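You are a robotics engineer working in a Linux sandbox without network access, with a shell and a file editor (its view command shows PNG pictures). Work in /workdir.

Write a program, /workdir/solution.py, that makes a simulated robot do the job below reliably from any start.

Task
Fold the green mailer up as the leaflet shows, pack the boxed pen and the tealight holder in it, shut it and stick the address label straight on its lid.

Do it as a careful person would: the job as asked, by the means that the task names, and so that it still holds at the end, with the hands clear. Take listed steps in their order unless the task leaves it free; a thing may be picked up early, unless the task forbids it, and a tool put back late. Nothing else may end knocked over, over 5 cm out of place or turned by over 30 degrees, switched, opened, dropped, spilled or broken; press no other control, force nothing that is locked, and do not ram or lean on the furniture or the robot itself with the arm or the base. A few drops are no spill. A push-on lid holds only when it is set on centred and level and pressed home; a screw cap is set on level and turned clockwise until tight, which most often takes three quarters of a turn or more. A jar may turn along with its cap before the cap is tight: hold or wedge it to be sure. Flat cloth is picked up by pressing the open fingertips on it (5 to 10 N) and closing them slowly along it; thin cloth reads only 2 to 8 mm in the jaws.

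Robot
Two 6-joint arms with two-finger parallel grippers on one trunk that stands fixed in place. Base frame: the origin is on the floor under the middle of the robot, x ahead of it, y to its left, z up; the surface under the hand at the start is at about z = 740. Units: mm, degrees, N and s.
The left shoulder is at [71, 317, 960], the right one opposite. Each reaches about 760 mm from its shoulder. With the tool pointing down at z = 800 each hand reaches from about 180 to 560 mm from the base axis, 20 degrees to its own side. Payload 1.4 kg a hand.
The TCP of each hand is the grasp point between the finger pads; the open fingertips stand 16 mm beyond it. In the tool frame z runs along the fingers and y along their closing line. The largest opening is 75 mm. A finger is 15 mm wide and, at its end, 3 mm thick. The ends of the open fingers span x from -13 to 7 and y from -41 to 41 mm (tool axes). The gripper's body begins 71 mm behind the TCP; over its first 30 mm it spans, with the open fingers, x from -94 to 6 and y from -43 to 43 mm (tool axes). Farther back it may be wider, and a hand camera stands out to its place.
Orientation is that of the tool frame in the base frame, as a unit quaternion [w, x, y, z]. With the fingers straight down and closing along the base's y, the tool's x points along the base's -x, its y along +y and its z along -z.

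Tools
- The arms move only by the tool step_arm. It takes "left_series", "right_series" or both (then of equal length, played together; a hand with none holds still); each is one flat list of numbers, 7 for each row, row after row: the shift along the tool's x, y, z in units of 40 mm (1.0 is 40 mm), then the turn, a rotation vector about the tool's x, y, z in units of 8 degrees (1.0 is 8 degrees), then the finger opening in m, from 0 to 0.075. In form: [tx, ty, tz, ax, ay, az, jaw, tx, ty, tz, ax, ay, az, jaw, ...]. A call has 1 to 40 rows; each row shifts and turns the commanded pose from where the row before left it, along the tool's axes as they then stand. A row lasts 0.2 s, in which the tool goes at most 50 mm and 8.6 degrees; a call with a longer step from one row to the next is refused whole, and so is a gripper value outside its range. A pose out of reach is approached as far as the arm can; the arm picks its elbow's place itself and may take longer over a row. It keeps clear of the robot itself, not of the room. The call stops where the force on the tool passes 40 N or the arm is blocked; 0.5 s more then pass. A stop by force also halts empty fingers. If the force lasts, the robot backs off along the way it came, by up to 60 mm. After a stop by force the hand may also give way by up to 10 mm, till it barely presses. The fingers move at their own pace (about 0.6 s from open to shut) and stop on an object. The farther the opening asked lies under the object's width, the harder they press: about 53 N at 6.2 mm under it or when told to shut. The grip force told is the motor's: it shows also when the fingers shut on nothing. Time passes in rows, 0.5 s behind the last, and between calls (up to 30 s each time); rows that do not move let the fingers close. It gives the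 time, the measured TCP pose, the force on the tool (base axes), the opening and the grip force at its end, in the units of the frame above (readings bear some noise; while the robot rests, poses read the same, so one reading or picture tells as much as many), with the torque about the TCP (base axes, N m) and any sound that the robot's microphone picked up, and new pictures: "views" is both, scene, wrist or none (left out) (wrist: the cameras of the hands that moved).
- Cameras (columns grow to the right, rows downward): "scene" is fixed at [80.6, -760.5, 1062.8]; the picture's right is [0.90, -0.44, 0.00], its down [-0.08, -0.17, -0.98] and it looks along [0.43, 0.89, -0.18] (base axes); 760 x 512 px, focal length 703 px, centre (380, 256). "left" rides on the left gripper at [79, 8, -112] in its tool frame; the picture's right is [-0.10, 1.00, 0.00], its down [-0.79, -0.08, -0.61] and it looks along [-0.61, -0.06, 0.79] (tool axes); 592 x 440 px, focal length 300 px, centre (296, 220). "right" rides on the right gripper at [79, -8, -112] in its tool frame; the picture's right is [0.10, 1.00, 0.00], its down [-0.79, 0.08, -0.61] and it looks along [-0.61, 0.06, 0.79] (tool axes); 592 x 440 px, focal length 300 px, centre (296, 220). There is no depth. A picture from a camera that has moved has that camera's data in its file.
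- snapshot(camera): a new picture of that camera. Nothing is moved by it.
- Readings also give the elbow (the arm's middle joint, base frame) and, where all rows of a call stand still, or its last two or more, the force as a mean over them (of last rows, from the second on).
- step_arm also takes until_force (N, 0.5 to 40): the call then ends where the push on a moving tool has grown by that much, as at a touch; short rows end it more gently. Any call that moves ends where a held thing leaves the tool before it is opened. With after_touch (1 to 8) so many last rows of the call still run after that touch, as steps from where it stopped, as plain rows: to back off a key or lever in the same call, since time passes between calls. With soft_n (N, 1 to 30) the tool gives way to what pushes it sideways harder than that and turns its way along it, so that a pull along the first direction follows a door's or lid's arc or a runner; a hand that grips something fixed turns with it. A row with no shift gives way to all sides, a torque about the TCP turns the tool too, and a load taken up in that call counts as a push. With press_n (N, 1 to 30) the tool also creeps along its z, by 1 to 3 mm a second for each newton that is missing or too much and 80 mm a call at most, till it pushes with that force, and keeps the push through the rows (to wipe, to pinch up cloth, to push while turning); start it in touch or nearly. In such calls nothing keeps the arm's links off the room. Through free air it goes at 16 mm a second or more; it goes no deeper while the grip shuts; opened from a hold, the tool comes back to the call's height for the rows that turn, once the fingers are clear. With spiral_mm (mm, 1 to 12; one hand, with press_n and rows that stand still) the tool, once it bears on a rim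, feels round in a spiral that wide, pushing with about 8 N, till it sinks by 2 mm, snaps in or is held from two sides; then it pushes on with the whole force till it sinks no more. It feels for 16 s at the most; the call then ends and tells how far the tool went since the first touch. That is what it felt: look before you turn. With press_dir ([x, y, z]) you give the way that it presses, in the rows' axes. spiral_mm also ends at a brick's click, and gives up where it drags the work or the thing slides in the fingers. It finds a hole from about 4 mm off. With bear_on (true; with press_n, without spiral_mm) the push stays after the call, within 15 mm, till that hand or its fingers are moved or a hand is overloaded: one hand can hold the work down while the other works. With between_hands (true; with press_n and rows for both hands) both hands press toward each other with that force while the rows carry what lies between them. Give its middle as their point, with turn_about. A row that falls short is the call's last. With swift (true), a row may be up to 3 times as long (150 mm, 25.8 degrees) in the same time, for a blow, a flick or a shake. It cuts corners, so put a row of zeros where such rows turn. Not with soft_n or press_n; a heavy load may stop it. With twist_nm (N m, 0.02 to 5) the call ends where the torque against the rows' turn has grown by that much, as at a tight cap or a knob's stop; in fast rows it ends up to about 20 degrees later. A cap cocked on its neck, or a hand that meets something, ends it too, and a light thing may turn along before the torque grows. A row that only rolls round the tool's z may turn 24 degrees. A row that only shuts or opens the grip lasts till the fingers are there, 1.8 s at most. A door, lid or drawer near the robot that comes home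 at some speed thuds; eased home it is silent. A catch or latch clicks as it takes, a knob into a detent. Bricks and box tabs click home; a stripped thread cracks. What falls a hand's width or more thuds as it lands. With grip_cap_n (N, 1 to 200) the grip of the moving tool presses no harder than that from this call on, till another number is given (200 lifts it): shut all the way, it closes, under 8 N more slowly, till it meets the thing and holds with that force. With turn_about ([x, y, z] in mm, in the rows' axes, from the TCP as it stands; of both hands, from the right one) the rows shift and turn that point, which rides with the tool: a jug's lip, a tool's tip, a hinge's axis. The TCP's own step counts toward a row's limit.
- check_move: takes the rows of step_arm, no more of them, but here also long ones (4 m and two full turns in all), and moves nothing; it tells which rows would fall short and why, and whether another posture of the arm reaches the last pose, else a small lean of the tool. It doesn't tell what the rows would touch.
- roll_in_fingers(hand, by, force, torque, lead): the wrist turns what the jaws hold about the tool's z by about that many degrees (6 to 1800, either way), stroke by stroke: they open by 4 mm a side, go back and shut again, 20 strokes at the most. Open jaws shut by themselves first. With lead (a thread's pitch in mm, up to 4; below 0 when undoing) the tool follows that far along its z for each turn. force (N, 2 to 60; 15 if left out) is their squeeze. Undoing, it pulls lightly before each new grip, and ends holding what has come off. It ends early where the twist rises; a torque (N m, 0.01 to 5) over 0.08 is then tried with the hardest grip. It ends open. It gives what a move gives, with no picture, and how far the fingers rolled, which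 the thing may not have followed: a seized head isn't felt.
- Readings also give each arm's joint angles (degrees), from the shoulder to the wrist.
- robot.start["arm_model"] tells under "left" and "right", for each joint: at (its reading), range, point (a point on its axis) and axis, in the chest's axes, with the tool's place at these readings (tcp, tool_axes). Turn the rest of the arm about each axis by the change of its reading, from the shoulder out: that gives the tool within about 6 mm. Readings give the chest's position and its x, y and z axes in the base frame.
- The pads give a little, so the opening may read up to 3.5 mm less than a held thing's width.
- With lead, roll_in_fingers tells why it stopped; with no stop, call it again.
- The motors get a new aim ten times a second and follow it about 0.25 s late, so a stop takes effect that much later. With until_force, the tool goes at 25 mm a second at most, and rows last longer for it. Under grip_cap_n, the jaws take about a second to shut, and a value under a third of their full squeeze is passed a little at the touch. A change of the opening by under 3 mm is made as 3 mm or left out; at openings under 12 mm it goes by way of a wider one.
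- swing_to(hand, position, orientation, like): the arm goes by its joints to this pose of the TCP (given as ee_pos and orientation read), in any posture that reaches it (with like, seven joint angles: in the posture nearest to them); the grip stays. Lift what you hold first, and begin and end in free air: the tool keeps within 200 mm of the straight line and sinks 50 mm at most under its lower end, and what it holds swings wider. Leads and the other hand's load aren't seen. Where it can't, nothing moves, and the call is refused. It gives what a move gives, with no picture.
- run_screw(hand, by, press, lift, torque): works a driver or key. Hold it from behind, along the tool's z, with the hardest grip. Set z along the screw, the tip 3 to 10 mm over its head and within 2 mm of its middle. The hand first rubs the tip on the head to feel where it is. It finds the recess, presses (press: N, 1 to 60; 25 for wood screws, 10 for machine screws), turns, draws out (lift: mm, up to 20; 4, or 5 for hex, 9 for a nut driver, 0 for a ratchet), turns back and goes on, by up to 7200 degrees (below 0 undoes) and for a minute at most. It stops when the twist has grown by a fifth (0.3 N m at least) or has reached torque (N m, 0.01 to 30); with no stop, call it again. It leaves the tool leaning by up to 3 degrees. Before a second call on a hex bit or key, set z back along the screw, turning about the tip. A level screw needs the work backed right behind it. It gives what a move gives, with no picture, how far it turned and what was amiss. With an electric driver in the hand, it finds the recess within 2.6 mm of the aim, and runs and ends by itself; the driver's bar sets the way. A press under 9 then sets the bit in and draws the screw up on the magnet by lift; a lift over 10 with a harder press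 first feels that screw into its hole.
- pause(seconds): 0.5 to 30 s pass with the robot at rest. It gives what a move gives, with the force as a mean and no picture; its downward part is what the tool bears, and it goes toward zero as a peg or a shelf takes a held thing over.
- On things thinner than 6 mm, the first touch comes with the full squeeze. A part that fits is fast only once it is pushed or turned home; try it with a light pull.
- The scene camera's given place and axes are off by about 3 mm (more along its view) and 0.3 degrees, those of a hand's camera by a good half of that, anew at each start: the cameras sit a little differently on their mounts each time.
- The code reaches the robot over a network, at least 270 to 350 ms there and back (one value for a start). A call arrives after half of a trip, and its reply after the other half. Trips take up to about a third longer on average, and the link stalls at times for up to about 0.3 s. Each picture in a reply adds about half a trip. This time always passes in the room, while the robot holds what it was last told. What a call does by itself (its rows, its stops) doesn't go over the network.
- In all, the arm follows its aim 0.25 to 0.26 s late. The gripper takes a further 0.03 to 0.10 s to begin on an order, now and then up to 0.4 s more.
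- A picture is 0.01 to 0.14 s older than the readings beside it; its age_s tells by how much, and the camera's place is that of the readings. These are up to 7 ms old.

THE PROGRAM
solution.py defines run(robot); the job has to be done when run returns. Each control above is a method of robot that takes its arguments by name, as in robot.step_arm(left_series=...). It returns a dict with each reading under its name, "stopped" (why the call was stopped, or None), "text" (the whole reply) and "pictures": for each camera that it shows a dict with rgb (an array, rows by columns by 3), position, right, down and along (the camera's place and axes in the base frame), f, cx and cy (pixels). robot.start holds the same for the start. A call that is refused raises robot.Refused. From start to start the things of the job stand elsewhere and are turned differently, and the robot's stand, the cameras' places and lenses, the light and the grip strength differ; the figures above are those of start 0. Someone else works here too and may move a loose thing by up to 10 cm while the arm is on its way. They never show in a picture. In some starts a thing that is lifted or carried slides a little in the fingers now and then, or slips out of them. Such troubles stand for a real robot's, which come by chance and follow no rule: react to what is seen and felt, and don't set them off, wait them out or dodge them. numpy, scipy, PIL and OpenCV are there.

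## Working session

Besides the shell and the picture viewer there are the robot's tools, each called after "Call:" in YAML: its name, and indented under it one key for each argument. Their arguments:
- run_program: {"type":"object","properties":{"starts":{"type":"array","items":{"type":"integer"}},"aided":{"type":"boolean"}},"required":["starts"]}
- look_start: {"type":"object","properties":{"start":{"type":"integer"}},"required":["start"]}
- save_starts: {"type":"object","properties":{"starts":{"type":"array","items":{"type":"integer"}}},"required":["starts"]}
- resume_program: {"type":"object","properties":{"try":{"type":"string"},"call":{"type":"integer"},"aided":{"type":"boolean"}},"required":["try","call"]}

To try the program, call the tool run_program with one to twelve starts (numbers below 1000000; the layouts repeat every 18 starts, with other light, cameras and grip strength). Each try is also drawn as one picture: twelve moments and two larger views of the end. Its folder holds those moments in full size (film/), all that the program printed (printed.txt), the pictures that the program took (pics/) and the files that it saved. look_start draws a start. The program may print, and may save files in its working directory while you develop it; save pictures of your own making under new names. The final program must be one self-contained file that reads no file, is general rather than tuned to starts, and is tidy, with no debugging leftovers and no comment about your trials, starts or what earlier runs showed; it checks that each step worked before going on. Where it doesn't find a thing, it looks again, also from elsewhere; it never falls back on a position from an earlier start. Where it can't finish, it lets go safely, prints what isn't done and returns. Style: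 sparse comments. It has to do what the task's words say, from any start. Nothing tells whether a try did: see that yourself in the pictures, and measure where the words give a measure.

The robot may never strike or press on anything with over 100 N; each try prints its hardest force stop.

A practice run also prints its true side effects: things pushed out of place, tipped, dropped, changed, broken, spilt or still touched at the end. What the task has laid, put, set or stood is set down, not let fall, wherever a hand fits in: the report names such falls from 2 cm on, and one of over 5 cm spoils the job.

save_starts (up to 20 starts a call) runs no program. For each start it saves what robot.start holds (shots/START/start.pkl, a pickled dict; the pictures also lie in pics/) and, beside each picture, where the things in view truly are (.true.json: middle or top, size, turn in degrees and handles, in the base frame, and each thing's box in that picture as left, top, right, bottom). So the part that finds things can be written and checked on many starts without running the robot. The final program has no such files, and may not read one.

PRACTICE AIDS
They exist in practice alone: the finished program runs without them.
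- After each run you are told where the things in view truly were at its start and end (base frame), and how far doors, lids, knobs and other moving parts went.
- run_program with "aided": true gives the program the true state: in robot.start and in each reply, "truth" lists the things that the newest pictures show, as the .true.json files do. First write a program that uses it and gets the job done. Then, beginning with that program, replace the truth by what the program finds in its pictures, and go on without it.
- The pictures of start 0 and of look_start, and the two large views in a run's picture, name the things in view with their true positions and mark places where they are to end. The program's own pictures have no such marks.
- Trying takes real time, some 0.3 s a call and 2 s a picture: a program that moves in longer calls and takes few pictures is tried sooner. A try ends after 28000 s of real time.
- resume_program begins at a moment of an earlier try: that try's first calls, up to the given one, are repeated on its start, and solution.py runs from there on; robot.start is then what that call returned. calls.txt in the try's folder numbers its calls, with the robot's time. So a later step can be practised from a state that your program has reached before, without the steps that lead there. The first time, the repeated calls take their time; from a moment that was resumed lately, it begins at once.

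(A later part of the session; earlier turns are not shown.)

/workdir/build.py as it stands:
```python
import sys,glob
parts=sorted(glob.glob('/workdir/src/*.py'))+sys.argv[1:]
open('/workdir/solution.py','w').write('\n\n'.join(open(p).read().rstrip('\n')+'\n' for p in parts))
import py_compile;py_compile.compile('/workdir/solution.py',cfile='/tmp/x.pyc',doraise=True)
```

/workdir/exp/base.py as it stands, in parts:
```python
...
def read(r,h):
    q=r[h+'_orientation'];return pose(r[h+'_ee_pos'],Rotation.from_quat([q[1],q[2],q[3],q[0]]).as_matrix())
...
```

```bash
cd /workdir && wc -l src/* && ls runs | tail -30
```

```text
   126 src/00_head.py
   148 src/10_kin.py
   109 src/20_card.py
   316 src/30_sight.py
    85 src/34_desk.py
    86 src/36_things.py
   307 src/40_rig.py
    95 src/45_plan.py
   109 src/50_look.py
   109 src/55_move.py
   185 src/60_walls.py
   211 src/65_sides.py
   148 src/70_pack.py
   162 src/75_shut.py
   175 src/80_label.py
    55 src/90_run.py
  2426 total
099_start17
099_start5
099_start8
100_start10
101_start8
102_start109
102_start110
102_start111
102_start112
102_start113
102_start114
102_start115
102_start116
102_start117
102_start118
102_start121
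102_start125
103_start126
103_start127
103_start131
103_start133
103_start134
103_start136
103_start137
103_start138
103_start139
103_start140
103_start141
103_start142
104_start142
```

```bash
cd /workdir && python3 build.py exp/dev.py && python3 -c "import ast;ast.parse(open('solution.py').read())" && grep -n "EAR_PINCH" src/*.py && cat exp/dev.py
```

```text
src/60_walls.py:13:EAR_PINCH = {'back': pinch(130, 107, 26, -1), 'front': pinch(128, -105, 38, 1)}
src/60_walls.py:26:    return folded(f'right_{wall}_ear', **{wall: angle, f'right_{wall}_ear': ear}) @ EAR_PINCH[wall], 0, -down * UP
src/60_walls.py:49:    R, (u, v, _) = by_ear(wall, 0, 40)[0][:3, :3], apply(EAR_PINCH[wall], TIP)
import pickle,os,time,traceback,glob
np.set_printoptions(precision=1,suppress=True,linewidth=220)
CHEAT=False;STOP=None;REVIEW=False
SHORT={'front wall':'front','back wall':'back','right outer wall':'right outer','left outer wall':'left outer','right wall top':'right top','left wall top':'left top','right inner wall':'right inner','left inner wall':'left inner','tuck flap':'tuck','left lid wing':'left wing','right lid wing':'right wing'}
ABBR=lambda n:n if '_' not in n else ''.join(w[0] for w in n.split('_')).capitalize()
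def log(*a): print(*a,file=open('trace.txt','a'))
def ints(v): return ','.join('%d'%round(x) for x in v)
def where():
    st=[f for f in traceback.extract_stack() if f.name not in('<module>','call','where','move','play','travel','steps','stages','run','<lambda>','see_logged','grip','snap','after','play_logged','plan_logged') and 'solution' in f.filename]
    return '%s:%d'%(st[-1].name,st[-1].lineno) if st else ''
class Spy:
    def __init__(s,robot): s._r=robot;s.stage=0;s.start=robot.start;s.n=0;s.ang={};s.things={};s.shown={};s.first={};s.note(robot.start)
    def note(s,r):
        s.last=r
        for t in r.get('truth',[]):
            if 'mailer' not in t['name'] and 'centre' in t and (s.stage<5 or t['name'] in('order board','label feeder')):
                o=s.first.setdefault(t['name'],t['centre'])
                if np.linalg.norm(np.subtract(o,t['centre']))>4 and not any(w in where() for w in ('pack','label','shove')): log('  MOVED',s.n,t['name'],ints(np.subtract(t['centre'],o)));s.first[t['name']]=t['centre']
                if any(w in where() for w in ('pack','label')): s.first[t['name']]=t['centre']
            s.things[t['name']]=t
            if t['name'].startswith('green mailer ') and 'now' in t: s.ang[SHORT.get(t['name'][13:],t['name'][13:]).replace(' ','_')]=t['now']
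    def changed(s):
        new={k:v for k,v in s.ang.items() if abs(v-s.shown.get(k,0))>=1.5};s.shown.update(new);return ' '.join('%s=%d'%(ABBR(k),v) for k,v in new.items())
    def __getattr__(s,name):
        f=getattr(s._r,name)
        if name=='Refused': return f
        def call(**k):
            try: r=f(**k)
            except s._r.Refused as e: s.n+=1;log('  ! REFUSED',s.n,where(),str(e)[:200]);raise
            s.n+=1;s.note(r)
            extra=[l for l in r['text'].split('\n') if not any(w in l for w in ('_ee_pos','_orientation','_wrist_','_finger_gap','_grasp_force','_joint angles','_elbow','mean force','chest','joints allow','picture','stopped','stops so far')) and not l.startswith('t:') and l.strip() and l!='taken']
            if r.get('stopped'): log('  !',s.n,r['stopped'][:60 if 'held' in r['stopped'] else 130],*([] if 'held thing' in r['stopped'] else ['FL',r['left_wrist_force'],'FR',r['right_wrist_force']]),*extra)
            elif extra: log('  !',s.n,*extra)
            return r
        return call
def true_place(rig):
    m=rig.robot.things['green mailer'];return vec(*m['centre'][:2],m['yaw'])+getattr(rig,'gauge',0)
def rel(rig,name):
    t=rig.robot.things[name];m=rig.robot.things['green mailer']
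    return '%s(%s y%d t%d)'%(name.split()[0 if name[0]=='t' else -1][:3],ints(apply(inv(lying(true_place(rig)-rig.gauge)),t['centre'])),wrap(t['yaw']-m['yaw']),t.get('tilt',0))
_play=Rig.play
def play_logged(rig,steps,*a,**k):
    try: _play(rig,steps,*a,**k)
    finally:
        s=rig.robot;Mi=inv(rig.track.M);o=[];w=where()
        if rig.desk:
            for h in steps: o+=[h[0].upper(),'e',ints(apply(Mi@rig.tool(h),TIP)-apply(Mi@rig.aim(h),TIP)),'F',ints(Mi[:3,:3]@rig.reply[h+'_wrist_force']),'g%.0f'%rig.gap(h)]
            m=s.things.get('green mailer')
            if m:
                o+=['dM',ints(true_place(rig)-rig.track.place),*(['tilt',m['tilt']] if m['tilt'] else []),s.changed()]
                if 'pack' in w: o+=[rel(rig,'boxed pen'),rel(rig,'tealight holder')]
                if 'label' in w: o+=[rel(rig,'address label')]
            log(s.n,w,*o)
Rig.play=play_logged
def thin(reply):
    r={k:v for k,v in reply.items() if k!='truth'};r['pictures']={c:{**p,'rgb':cv2.imencode('.png',p['rgb'])[1]} for c,p in (r.get('pictures') or {}).items()};return r
_see=see
def see_logged(rig,*a,**k):
    s=rig.robot;before=copy.deepcopy(rig.track.__dict__);t0=time.process_time();tips=lambda:{h:apply(inv(rig.track.M)@rig.tool(h),TIP) for h in SIDE};tb=tips()
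    try: return _see(rig,*a,**k)
    finally:
        true=true_place(rig) if 'green mailer' in s.things else None
        if rig.desk: pickle.dump(dict(places={k.name:v for k,v in rig.places.items()},track=before,reply=thin(rig.reply),a=[[{n:w for n,w in v.__dict__.items() if n!='hues'} for v in x] if isinstance(x,list) else x for x in a],k=k,true=true,ang=dict(s.ang),n=s.n,where=where(),tilt=s.things.get('green mailer',{}).get('tilt')),open('sees.pkl','ab'))
        if true is not None and rig.desk:
            off={n:(rig.track.angle(n),v) for n,v in s.ang.items() if abs(rig.track.angle(n)-v)>=4};e=rig.track.place-true
            log('   see',where(),'%.1fs'%(time.process_time()-t0),'err',e,*['%s=%.0f/%d'%(ABBR(n),*v) for n,v in off.items()],*['%s>%s'%(h[0].upper(),ints(v-tb[h])) for h,v in tips().items() if np.linalg.norm(v-tb[h])>4 and np.linalg.norm(v)<330])
            if CHEAT:
                if np.linalg.norm(e*vec(1,1,2))>6: rig.track.x[PLACE]=true;log('   CHEAT place')
                for n,v in off.items(): rig.track.expect(n,v[1],2)
see=see_logged
_bp=best_place
def plan_logged(rig,side,*a,**k):
    r=_bp(rig,side,*a,**k);log('   plan',where(),side,'%.1f'%r[0],ints(r[1]),'way',r[2]);return r
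best_place=plan_logged
_ih=in_hand
def in_hand(rig,g):
    r=_ih(rig,g);log('   grasp',g,r,rig.slant);return r
_wd=withdraw
def withdraw(rig):
    import sys;e=sys.exc_info()[1];log('TROUBLE @%d'%rig.robot.n,str(e)[:60],*['%s:%d'%(x.name,x.lineno) for x in traceback.extract_tb(e.__traceback__) if x.name not in('stages','attempt','play_logged','see_logged')][:4]);_wd(rig)
def print(*a,**k):
    import builtins;builtins.print(*([a[0],str(a[1])[:70]] if a[:1]==('Trouble:',) else a),**k)
def key(r): return '/workdir/tmp/state/%s_%s_%s.pkl'%(r['t'],r['left_ee_pos'],r['right_ee_pos'])
def nearest(r):
    F=glob.glob('/workdir/tmp/state/*.pkl');me=np.r_[r['t']*5,r['left_ee_pos'],r['right_ee_pos']]
    def d(f):
        a,b,c=os.path.basename(f)[:-4].split('_');return np.linalg.norm(np.r_[float(a)*5,eval(b),eval(c)]-me)
    f=min(F,key=d);log('resume',os.path.basename(f)[:8],'off %.1f'%d(f));return f
THINGS={t.name:t for t in (PEN,TEALIGHT,LABEL,TRAY)}
def stages(robot,steps):
    spy=Spy(robot);rig=Rig(spy);done=[];marks=[]
    if robot.start['t']>0:
        d=pickle.load(open(nearest(robot.start),'rb'));done=d['done'];rig.__dict__.update(d['rig']);spy.n=d['n'];spy.ang={**d['ang'],**spy.ang};spy.things={**d['things'],**spy.things};spy.shown=dict(spy.ang)
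        rig.track.__dict__.update(d['track']);rig.places={THINGS[k]:v for k,v in d['places'].items()};rig.desk=Desk.__new__(Desk);rig.desk.__dict__.update(pickle.load(open(rig.deskfile,'rb')));rig.desk.solid=rig.desk.field<-5
        for h in SIDE: rig.arms[h].__dict__.update(d['arms'][h])
    def save(name):
        done.append(name)
        if not hasattr(rig,'deskfile'):
            rig.deskfile='/workdir/tmp/desks/%s.pkl'%ints(rig.track.place*10);pickle.dump({k:v for k,v in rig.desk.__dict__.items() if k!='solid'},open(rig.deskfile,'wb'));log('desk',rig.deskfile,'edge',rig.desk.edge,'place',rig.track.place)
        state=dict(done=done,rig={k:v for k,v in rig.__dict__.items() if k not in('robot','reply','track','arms','desk','places')},places={k.name:v for k,v in rig.places.items()},track=rig.track.__dict__,arms={h:a.__dict__ for h,a in rig.arms.items()},n=spy.n,ang=spy.ang,things=spy.things)
        pickle.dump(state,open(key(rig.reply),'wb'));pickle.dump(state,open('state%d.pkl'%len(done),'wb'))
        log('== %s done: call %d t %.0f'%(name,spy.n,rig.reply['t']));marks.append(str(spy.n))
    try:
        for name,f in steps:
            if name in done: continue
            spy.stage=len(done);attempt(rig,f)
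            if not done and 'green mailer' in spy.things: rig.gauge=rig.track.place-true_place(rig);rig.gauge[2]=0;log('gauge',rig.gauge)
            if REVIEW and 0<len(done)<8:
                rig.park(*SIDE);rig.track.x[PLACE]+=vec(18,-14,6);log('REVIEW');review(rig);log('REVIEWED',rig.track.place-true_place(rig))
            save(name)
            if name==STOP: break
    except Exception as e:
        msg='ERROR in %s @%d %r '%(name,spy.n,e)+' '.join(['%s:%d'%(x.name,x.lineno) for x in traceback.extract_tb(e.__traceback__) if x.name not in('stages','attempt','play_logged','see_logged')][:5]);log(msg);print(msg)
    print('calls',*marks)
if 'attempt' not in globals():
    def attempt(rig,f): f(rig)
def run(robot): stages(robot,STEPS)
```

Call:
run_program:
  starts: [198,199,200,201,202,203,204,205,206,208,213,214]
  aided: true

```text
start 198: the program ran to its end; ended at 834 s after 257 calls; force stops 0; side effects: none; picture: runs/105_start198/film.png
truly, at the start (base frame, mm): green mailer middle [391.0, 113.0, 741.0], turned -75.0 degrees; boxed pen middle [478.0, 519.0, 758.0], turned 28.0 degrees; green mailer inside top [395.0, 114.0, 743.0], turned -75.0 degrees; tealight holder middle [536.0, 447.0, 759.0], turned 26.0 degrees; address label middle [386.0, -282.0, 815.0], turned -76.0 degrees; green mailer left inner wall middle [337.0, 314.0, 741.0], turned to 0.0 degrees (shut 90.0, open 0.0); green mailer right front ear middle [334.0, -28.0, 741.0], turned to -0.0 degrees (shut 90.0, open 0.0); green mailer front wall middle [301.0, 88.0, 741.0], turned to -0.0 degrees (shut 90.0, open 0.0); green mailer left wall top middle [346.0, 278.0, 741.0], turned to 0.0 degrees (shut 90.0, open 0.0); green mailer left outer wall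 middle [356.0, 241.0, 741.0], turned to -0.0 degrees (shut 90.0, open 0.0); green mailer left back ear middle [448.0, 254.0, 741.0], turned to 0.0 degrees (shut 90.0, open 0.0); green mailer right outer wall middle [426.0, -16.0, 741.0], turned to -0.0 degrees (shut 90.0, open 0.0); order board middle [500.0, 474.0, 744.0], turned 26.0 degrees; green mailer right wall top middle [436.0, -52.0, 741.0], turned to 0.0 degrees (shut 90.0, open 0.0); green mailer left front ear middle [270.0, 206.0, 741.0], turned to -0.0 degrees (shut 90.0, open 0.0); green mailer right inner wall middle [446.0, -88.0, 741.0], turned to 0.0 degrees (shut 90.0, open 0.0)
truly, at the end (base frame, mm): green mailer middle [417.0, 48.0, 741.0], turned -84.0 degrees; address label middle [416.0, 29.0, 810.0], turned -87.0 degrees; label feeder middle [425.0, -272.0, 777.0], turned -76.0 degrees; green mailer left wall top middle [406.0, 143.0, 811.0], turned to 80.6 degrees (shut 90.0, open 0.0); green mailer left outer wall middle [406.0, 146.0, 776.0], turned to 89.7 degrees (shut 90.0, open 0.0); green mailer left inner wall middle [407.0, 139.0, 778.0], turned to 98.7 degrees (shut 90.0, open 0.0); green mailer left lid wing middle [409.0, 129.0, 783.0], turned to 103.1 degrees (shut 90.0, open 0.0); order board middle [500.0, 474.0, 744.0], turned 26.0 degrees; green mailer lid middle [418.0, 48.0, 808.0], turned to 91.3 degrees (shut 90.0, open 0.0); green mailer right wall top middle [428.0, -47.0, 811.0], turned to 82.5 degrees (shut 90.0, open 0.0); green mailer right front ear middle [395.0, -50.0, 775.0], turned to 89.5 degrees (shut 90.0, open 0.0); green mailer front wall middle [358.0, 41.0, 776.0], turned to 89.3 degrees (shut 90.0, open 0.0); green mailer tuck flap middle [361.0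, 42.0, 775.0], turned to 88.3 degrees (shut 90.0, open 0.0); green mailer right outer wall middle [428.0, -50.0, 776.0], turned to 89.6 degrees (shut 90.0, open 0.0); green mailer right inner wall middle [427.0, -43.0, 777.0], turned to 96.8 degrees (shut 90.0, open 0.0); green mailer back wall middle [475.0, 55.0, 776.0], turned to 91.0 degrees (shut 90.0, open 0.0)
truly, parts that move: green mailer left inner wall turns from 90 (shut) to 0 (open) degrees: 0 at the start, 0 to 107.6 on the way, 98.7 at the end; green mailer right front ear turns from 90 (shut) to 0 (open) degrees: -0 at the start, -47.6 to 171.6 on the way, 89.5 at the end; green mailer front wall turns from 90 (shut) to 0 (open) degrees: -0 at the start, -0.2 to 155 on the way, 89.3 at the end; green mailer left wall top turns from 90 (shut) to 0 (open) degrees: 0 at the start, 0 to 95.6 on the way, 80.6 at the end; green mailer left outer wall turns from 90 (shut) to 0 (open) degrees: -0 at the start, -0.7 to 90.5 on the way, 89.7 at the end; green mailer left back ear turns from 90 (shut) to 0 (open) degrees: 0 at the start, -35.6 to 172 on the way, 89.5 at the end; green mailer right outer wall turns from 90 (shut) to 0 (open) degrees: -0 at the start, -0 to 90.4 on the way, 89.6 at the end; green mailer right wall top turns from 90 (shut) to 0 (open) degrees: 0 at the start, 0 to 99.1 on the way, 82.5 at the end
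calls 26 53 81 122 154 178 193 230 256 257

start 199: the program ran to its end; ended at 860 s after 284 calls; force stops 0; side effects: none; picture: runs/105_start199/film.png
truly, at the start (base frame, mm): green mailer middle [294.0, -56.0, 741.0], turned -93.0 degrees; boxed pen middle [269.0, 392.0, 758.0], turned 54.0 degrees; green mailer inside top [298.0, -57.0, 743.0], turned -93.0 degrees; tealight holder middle [353.0, 352.0, 759.0], turned 52.0 degrees; address label middle [275.0, -364.0, 815.0], turned -118.0 degrees; green mailer left inner wall middle [303.0, 151.0, 741.0], turned to 0.0 degrees (shut 90.0, open 0.0); green mailer right outer wall middle [288.0, -189.0, 741.0], turned to -0.0 degrees (shut 90.0, open 0.0); green mailer left wall top middle [301.0, 114.0, 741.0], turned to 0.0 degrees (shut 90.0, open 0.0); green mailer right back ear middle [380.0, -182.0, 741.0], turned to 0.0 degrees (shut 90.0, open 0.0); green mailer back wall middle [387.0, -61.0, 741.0], turned to -0.0 degrees (shut 90.0, open 0.0); green mailer right wall top middle [286.0, -227.0, 741.0], turned to 0.0 degrees (shut 90.0, open 0.0); green mailer left outer wall middle [300.0, 76.0, 741.0], turned to -0.0 degrees (shut 90.0, open 0.0); green mailer left back ear middle [391.0, 61.0, 741.0], turned to 0.0 degrees (shut 90.0, open 0.0); green mailer right front ear middle [196.0, -173.0, 741.0], turned to -0.0 degrees (shut 90.0, open 0.0); green mailer front wall middle [201.0, -52.0, 741.0], turned to 0.0 degrees (shut 90.0, open 0.0); green mailer right inner wall middle [284.0, -264.0, 741.0], turned to 0.0 degrees (shut 90.0, open 0.0)
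truly, at the end (base frame, mm): green mailer middle [414.0, 26.0, 741.0], turned -84.0 degrees; address label middle [419.0, 7.0, 810.0], turned -82.0 degrees; label feeder middle [310.0, -385.0, 777.0], turned -119.0 degrees; order board middle [309.0, 361.0, 744.0], turned 52.0 degrees; green mailer left wall top middle [403.0, 121.0, 811.0], turned to 81.3 degrees (shut 90.0, open 0.0); green mailer left outer wall middle [403.0, 124.0, 776.0], turned to 89.7 degrees (shut 90.0, open 0.0); green mailer left inner wall middle [404.0, 117.0, 778.0], turned to 98.1 degrees (shut 90.0, open 0.0); green mailer left lid wing middle [406.0, 107.0, 783.0], turned to 103.1 degrees (shut 90.0, open 0.0); green mailer right wall top middle [424.0, -69.0, 811.0], turned to 80.7 degrees (shut 90.0, open 0.0); green mailer right outer wall middle [424.0, -72.0, 776.0], turned to 89.7 degrees (shut 90.0, open 0.0); green mailer right inner wall middle [424.0, -65.0, 778.0], turned to 98.6 degrees (shut 90.0, open 0.0); green mailer lid middle [414.0, 26.0, 808.0], turned to 91.3 degrees (shut 90.0, open 0.0); green mailer front wall middle [355.0, 20.0, 776.0], turned to 89.3 degrees (shut 90.0, open 0.0); green mailer tuck flap middle [358.0, 20.0, 775.0], turned to 88.3 degrees (shut 90.0, open 0.0); green mailer back wall middle [472.0, 32.0, 776.0], turned to 91.0 degrees (shut 90.0, open 0.0)
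truly, parts that move: green mailer left inner wall turns from 90 (shut) to 0 (open) degrees: 0 at the start, 0 to 111.1 on the way, 98.1 at the end; green mailer right outer wall turns from 90 (shut) to 0 (open) degrees: -0 at the start, -0 to 90.4 on the way, 89.7 at the end; green mailer left wall top turns from 90 (shut) to 0 (open) degrees: 0 at the start, 0 to 99.3 on the way, 81.3 at the end; green mailer right back ear turns from 90 (shut) to 0 (open) degrees: 0 at the start, -1.2 to 171.3 on the way, 89.5 at the end; green mailer back wall turns from 90 (shut) to 0 (open) degrees: -0 at the start, -0 to 142.8 on the way, 91 at the end; green mailer right wall top turns from 90 (shut) to 0 (open) degrees: 0 at the start, 0 to 98.6 on the way, 80.7 at the end; green mailer left outer wall turns from 90 (shut) to 0 (open) degrees: -0 at the start, -1.5 to 90.4 on the way, 89.7 at the end; green mailer left back ear turns from 90 (shut) to 0 (open) degrees: 0 at the start, -35.2 to 172 on the way, 89.5 at the end
Trouble: stopped in row 5 (left hand): the held thing left the tool; the comman
calls 25 54 85 122 155 200 216 253 283 284

start 200: the program ran to its end; ended at 896 s after 291 calls; force stops 0; side effects: none; picture: runs/105_start200/film.png
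truly, at the start (base frame, mm): green mailer middle [485.0, 122.0, 741.0], turned -62.0 degrees; boxed pen middle [605.0, 439.0, 758.0], turned -80.0 degrees; green mailer inside top [489.0, 123.0, 743.0], turned -62.0 degrees; tealight holder middle [518.0, 407.0, 759.0], turned -82.0 degrees; address label middle [456.0, -284.0, 815.0], turned -97.0 degrees; green mailer left inner wall middle [387.0, 305.0, 741.0], turned to 0.0 degrees (shut 90.0, open 0.0); green mailer left wall top middle [404.0, 272.0, 741.0], turned to 0.0 degrees (shut 90.0, open 0.0); green mailer left front ear middle [347.0, 185.0, 741.0], turned to -0.0 degrees (shut 90.0, open 0.0); green mailer left outer wall middle [422.0, 239.0, 741.0], turned to -0.0 degrees (shut 90.0, open 0.0); green mailer front wall middle [403.0, 77.0, 741.0], turned to 0.0 degrees (shut 90.0, open 0.0); green mailer right front ear middle [462.0, -29.0, 741.0], turned to -0.0 degrees (shut 90.0, open 0.0); green mailer left back ear middle [509.0, 272.0, 741.0], turned to 0.0 degrees (shut 90.0, open 0.0); order board middle [555.0, 432.0, 744.0], turned -82.0 degrees; green mailer right outer wall middle [548.0, 4.0, 741.0], turned to -0.0 degrees (shut 90.0, open 0.0); green mailer left lid wing middle [595.0, 309.0, 741.0], turned to 0.0 degrees (shut 90.0, open 0.0); green mailer right wall top middle [566.0, -29.0, 741.0], turned to 0.0 degrees (shut 90.0, open 0.0)
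truly, at the end (base frame, mm): green mailer middle [412.0, 38.0, 741.0], turned -81.0 degrees; address label middle [413.0, 19.0, 810.0], turned -83.0 degrees; green mailer left wall top middle [397.0, 132.0, 811.0], turned to 80.5 degrees (shut 90.0, open 0.0); label feeder middle [495.0, -289.0, 777.0], turned -97.0 degrees; green mailer left outer wall middle [397.0, 135.0, 776.0], turned to 89.7 degrees (shut 90.0, open 0.0); green mailer left inner wall middle [398.0, 128.0, 778.0], turned to 98.9 degrees (shut 90.0, open 0.0); green mailer left lid wing middle [400.0, 118.0, 783.0], turned to 103.1 degrees (shut 90.0, open 0.0); order board middle [555.0, 432.0, 744.0], turned -82.0 degrees; green mailer right wall top middle [427.0, -56.0, 811.0], turned to 80.7 degrees (shut 90.0, open 0.0); green mailer right front ear middle [394.0, -61.0, 775.0], turned to 89.5 degrees (shut 90.0, open 0.0); green mailer lid middle [412.0, 38.0, 808.0], turned to 91.2 degrees (shut 90.0, open 0.0); green mailer right outer wall middle [427.0, -59.0, 776.0], turned to 89.7 degrees (shut 90.0, open 0.0); green mailer front wall middle [353.0, 29.0, 776.0], turned to 89.3 degrees (shut 90.0, open 0.0); green mailer tuck flap middle [356.0, 29.0, 775.0], turned to 88.4 degrees (shut 90.0, open 0.0); green mailer right inner wall middle [426.0, -52.0, 778.0], turned to 98.7 degrees (shut 90.0, open 0.0); green mailer back wall middle [469.0, 47.0, 776.0], turned to 91.1 degrees (shut 90.0, open 0.0)
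truly, parts that move: green mailer left inner wall turns from 90 (shut) to 0 (open) degrees: 0 at the start, 0 to 107.5 on the way, 98.9 at the end; green mailer left wall top turns from 90 (shut) to 0 (open) degrees: 0 at the start, 0 to 99.2 on the way, 80.5 at the end; green mailer left front ear turns from 90 (shut) to 0 (open) degrees: -0 at the start, -43.8 to 172 on the way, 89.5 at the end; green mailer left outer wall turns from 90 (shut) to 0 (open) degrees: -0 at the start, -0.1 to 90.4 on the way, 89.7 at the end; green mailer front wall turns from 90 (shut) to 0 (open) degrees: 0 at the start, 0 to 154 on the way, 89.3 at the end; green mailer right front ear turns from 90 (shut) to 0 (open) degrees: -0 at the start, -44.1 to 172 on the way, 89.5 at the end; green mailer left back ear turns from 90 (shut) to 0 (open) degrees: 0 at the start, -36.1 to 168.6 on the way, 89.5 at the end; green mailer right outer wall turns from 90 (shut) to 0 (open) degrees: -0 at the start, -0 to 90.4 on the way, 89.7 at the end
calls 25 83 111 150 182 206 219 256 290 291

start 201: the program ran to its end; ended at 901 s after 301 calls; force stops 0; side effects: none; picture: runs/105_start201/film.png
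truly, at the start (base frame, mm): green mailer middle [384.0, -3.0, 741.0], turned -75.0 degrees; boxed pen middle [456.0, 402.0, 758.0], turned -58.0 degrees; green mailer inside top [387.0, -2.0, 743.0], turned -75.0 degrees; tealight holder middle [388.0, 339.0, 759.0], turned -60.0 degrees; address label middle [360.0, -433.0, 815.0], turned -111.0 degrees; label feeder middle [397.0, -448.0, 777.0], turned -111.0 degrees; green mailer left inner wall middle [330.0, 198.0, 741.0], turned to 0.0 degrees (shut 90.0, open 0.0); green mailer left wall top middle [339.0, 162.0, 741.0], turned to 0.0 degrees (shut 90.0, open 0.0); green mailer left outer wall middle [349.0, 126.0, 741.0], turned to -0.0 degrees (shut 90.0, open 0.0); green mailer left back ear middle [441.0, 138.0, 741.0], turned to 0.0 degrees (shut 90.0, open 0.0); green mailer left front ear middle [263.0, 91.0, 741.0], turned to -0.0 degrees (shut 90.0, open 0.0); green mailer left lid wing middle [534.0, 154.0, 741.0], turned to 0.0 degrees (shut 90.0, open 0.0); order board middle [413.0, 376.0, 744.0], turned -60.0 degrees; green mailer back wall middle [474.0, 21.0, 741.0], turned to -0.0 degrees (shut 90.0, open 0.0); green mailer front wall middle [294.0, -27.0, 741.0], turned to 0.0 degrees (shut 90.0, open 0.0); green mailer lid middle [563.0, 45.0, 741.0], turned to -0.0 degrees (shut 90.0, open 0.0)
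truly, at the end (base frame, mm): green mailer middle [409.0, 9.0, 741.0], turned -89.0 degrees; address label middle [407.0, -11.0, 810.0], turned -91.0 degrees; label feeder middle [397.0, -447.0, 777.0], turned -112.0 degrees; order board middle [413.0, 376.0, 744.0], turned -60.0 degrees; green mailer left wall top middle [407.0, 104.0, 811.0], turned to 81.8 degrees (shut 90.0, open 0.0); green mailer right wall top middle [411.0, -86.0, 811.0], turned to 80.2 degrees (shut 90.0, open 0.0); green mailer right front ear middle [378.0, -87.0, 775.0], turned to 89.5 degrees (shut 90.0, open 0.0); green mailer left outer wall middle [407.0, 107.0, 776.0], turned to 89.7 degrees (shut 90.0, open 0.0); green mailer right outer wall middle [411.0, -90.0, 776.0], turned to 89.7 degrees (shut 90.0, open 0.0); green mailer left inner wall middle [407.0, 100.0, 777.0], turned to 97.5 degrees (shut 90.0, open 0.0); green mailer right inner wall middle [411.0, -82.0, 778.0], turned to 99.1 degrees (shut 90.0, open 0.0); green mailer left lid wing middle [409.0, 90.0, 783.0], turned to 103.1 degrees (shut 90.0, open 0.0); green mailer lid middle [409.0, 9.0, 808.0], turned to 91.3 degrees (shut 90.0, open 0.0); green mailer front wall middle [349.0, 8.0, 776.0], turned to 89.4 degrees (shut 90.0, open 0.0); green mailer tuck flap middle [352.0, 8.0, 775.0], turned to 88.3 degrees (shut 90.0, open 0.0); green mailer back wall middle [467.0, 10.0, 776.0], turned to 91.0 degrees (shut 90.0, open 0.0)
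truly, parts that move: green mailer left inner wall turns from 90 (shut) to 0 (open) degrees: 0 at the start, 0 to 110.9 on the way, 97.5 at the end; green mailer left wall top turns from 90 (shut) to 0 (open) degrees: 0 at the start, 0 to 99 on the way, 81.8 at the end; green mailer left outer wall turns from 90 (shut) to 0 (open) degrees: -0 at the start, -0.1 to 90.4 on the way, 89.7 at the end; green mailer left back ear turns from 90 (shut) to 0 (open) degrees: 0 at the start, -35.1 to 171.4 on the way, 89.5 at the end; green mailer left front ear turns from 90 (shut) to 0 (open) degrees: -0 at the start, -52.7 to 172 on the way, 89.5 at the end; green mailer left lid wing turns from 90 (shut) to 0 (open) degrees: 0 at the start, -18.1 to 172 on the way, 103.1 at the end; green mailer back wall turns from 90 (shut) to 0 (open) degrees: -0 at the start, -0 to 142.4 on the way, 91 at the end; green mailer front wall turns from 90 (shut) to 0 (open) degrees: 0 at the start, 0 to 156.9 on the way, 89.4 at the end
calls 27 88 119 157 190 214 227 264 300 301

start 202: the program ran to its end; ended at 871 s after 284 calls; force stops 0; side effects: none; picture: runs/105_start202/film.png
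truly, at the start (base frame, mm): green mailer middle [321.0, 66.0, 741.0], turned -67.0 degrees; boxed pen middle [326.0, 496.0, 758.0], turned -36.0 degrees; green mailer inside top [325.0, 67.0, 743.0], turned -67.0 degrees; tealight holder middle [287.0, 413.0, 759.0], turned -38.0 degrees; address label middle [301.0, -356.0, 815.0], turned -84.0 degrees; green mailer front wall middle [235.0, 30.0, 741.0], turned to 0.0 degrees (shut 90.0, open 0.0); green mailer right front ear middle [283.0, -82.0, 741.0], turned to -0.0 degrees (shut 90.0, open 0.0); green mailer right outer wall middle [373.0, -57.0, 741.0], turned to -0.0 degrees (shut 90.0, open 0.0); green mailer left inner wall middle [241.0, 258.0, 741.0], turned to 0.0 degrees (shut 90.0, open 0.0); green mailer left wall top middle [255.0, 223.0, 741.0], turned to 0.0 degrees (shut 90.0, open 0.0); green mailer left front ear middle [190.0, 142.0, 741.0], turned to -0.0 degrees (shut 90.0, open 0.0); green mailer right wall top middle [387.0, -92.0, 741.0], turned to 0.0 degrees (shut 90.0, open 0.0); green mailer back wall middle [408.0, 102.0, 741.0], turned to -0.0 degrees (shut 90.0, open 0.0); green mailer left outer wall middle [270.0, 188.0, 741.0], turned to -0.0 degrees (shut 90.0, open 0.0); green mailer right back ear middle [453.0, -11.0, 741.0], turned to 0.0 degrees (shut 90.0, open 0.0); green mailer left back ear middle [360.0, 213.0, 741.0], turned to 0.0 degrees (shut 90.0, open 0.0)
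truly, at the end (base frame, mm): green mailer middle [419.0, 38.0, 741.0], turned -81.0 degrees; address label middle [422.0, 19.0, 810.0], turned -84.0 degrees; label feeder middle [341.0, -352.0, 777.0], turned -84.0 degrees; order board middle [296.0, 457.0, 744.0], turned -38.0 degrees; green mailer left wall top middle [405.0, 132.0, 810.0], turned to 91.1 degrees (shut 90.0, open 0.0); green mailer left outer wall middle [404.0, 135.0, 776.0], turned to 89.6 degrees (shut 90.0, open 0.0); green mailer left inner wall middle [405.0, 128.0, 776.0], turned to 88.3 degrees (shut 90.0, open 0.0); green mailer left lid wing middle [408.0, 118.0, 783.0], turned to 103.1 degrees (shut 90.0, open 0.0); green mailer right wall top middle [434.0, -56.0, 811.0], turned to 81.8 degrees (shut 90.0, open 0.0); green mailer right front ear middle [401.0, -61.0, 775.0], turned to 89.5 degrees (shut 90.0, open 0.0); green mailer lid middle [420.0, 38.0, 808.0], turned to 91.2 degrees (shut 90.0, open 0.0); green mailer right outer wall middle [434.0, -59.0, 776.0], turned to 89.7 degrees (shut 90.0, open 0.0); green mailer front wall middle [361.0, 29.0, 776.0], turned to 89.3 degrees (shut 90.0, open 0.0); green mailer tuck flap middle [364.0, 29.0, 775.0], turned to 88.4 degrees (shut 90.0, open 0.0); green mailer right inner wall middle [433.0, -52.0, 777.0], turned to 97.5 degrees (shut 90.0, open 0.0); green mailer back wall middle [477.0, 47.0, 776.0], turned to 91.1 degrees (shut 90.0, open 0.0)
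truly, parts that move: green mailer front wall turns from 90 (shut) to 0 (open) degrees: 0 at the start, 0 to 152.3 on the way, 89.3 at the end; green mailer right front ear turns from 90 (shut) to 0 (open) degrees: -0 at the start, -39 to 172 on the way, 89.5 at the end; green mailer right outer wall turns from 90 (shut) to 0 (open) degrees: -0 at the start, -0.2 to 90.4 on the way, 89.7 at the end; green mailer left inner wall turns from 90 (shut) to 0 (open) degrees: 0 at the start, 0 to 110.5 on the way, 88.3 at the end; green mailer left wall top turns from 90 (shut) to 0 (open) degrees: 0 at the start, 0 to 98 on the way, 91.1 at the end; green mailer left front ear turns from 90 (shut) to 0 (open) degrees: -0 at the start, -38.4 to 172 on the way, 89.5 at the end; green mailer right wall top turns from 90 (shut) to 0 (open) degrees: 0 at the start, 0 to 99.4 on the way, 81.8 at the end; green mailer back wall turns from 90 (shut) to 0 (open) degrees: -0 at the start, -0 to 141 on the way, 91.1 at the end
Trouble: the tealight holder is not in the box
calls 26 53 83 120 157 183 212 249 283 284

start 203: the program ran to its end; ended at 934 s after 301 calls; force stops 1, the hardest at 40 N; side effects: none; picture: runs/105_start203/film.png
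truly, at the start (base frame, mm): green mailer middle [394.0, 44.0, 741.0], turned -21.0 degrees; boxed pen middle [404.0, 397.0, 758.0], turned -145.0 degrees; green mailer inside top [396.0, 47.0, 743.0], turned -21.0 degrees; tealight holder middle [339.0, 462.0, 759.0], turned -147.0 degrees; address label middle [385.0, -324.0, 815.0], turned -63.0 degrees; green mailer left lid wing middle [356.0, 258.0, 741.0], turned to 0.0 degrees (shut 90.0, open 0.0); green mailer left back ear middle [315.0, 174.0, 741.0], turned to 0.0 degrees (shut 90.0, open 0.0); green mailer lid middle [461.0, 216.0, 741.0], turned to -0.0 degrees (shut 90.0, open 0.0); green mailer left front ear middle [248.0, 2.0, 741.0], turned to -0.0 degrees (shut 90.0, open 0.0); green mailer tuck flap middle [493.0, 299.0, 741.0], turned to -0.0 degrees (shut 90.0, open 0.0); green mailer back wall middle [428.0, 131.0, 741.0], turned to -0.0 degrees (shut 90.0, open 0.0); green mailer front wall middle [360.0, -43.0, 741.0], turned to 0.0 degrees (shut 90.0, open 0.0); order board middle [377.0, 439.0, 744.0], turned -147.0 degrees; green mailer left outer wall middle [270.0, 92.0, 741.0], turned to -0.0 degrees (shut 90.0, open 0.0); green mailer left wall top middle [235.0, 106.0, 741.0], turned to -0.0 degrees (shut 90.0, open 0.0); green mailer right lid wing middle [567.0, 176.0, 741.0], turned to 0.0 degrees (shut 90.0, open 0.0)
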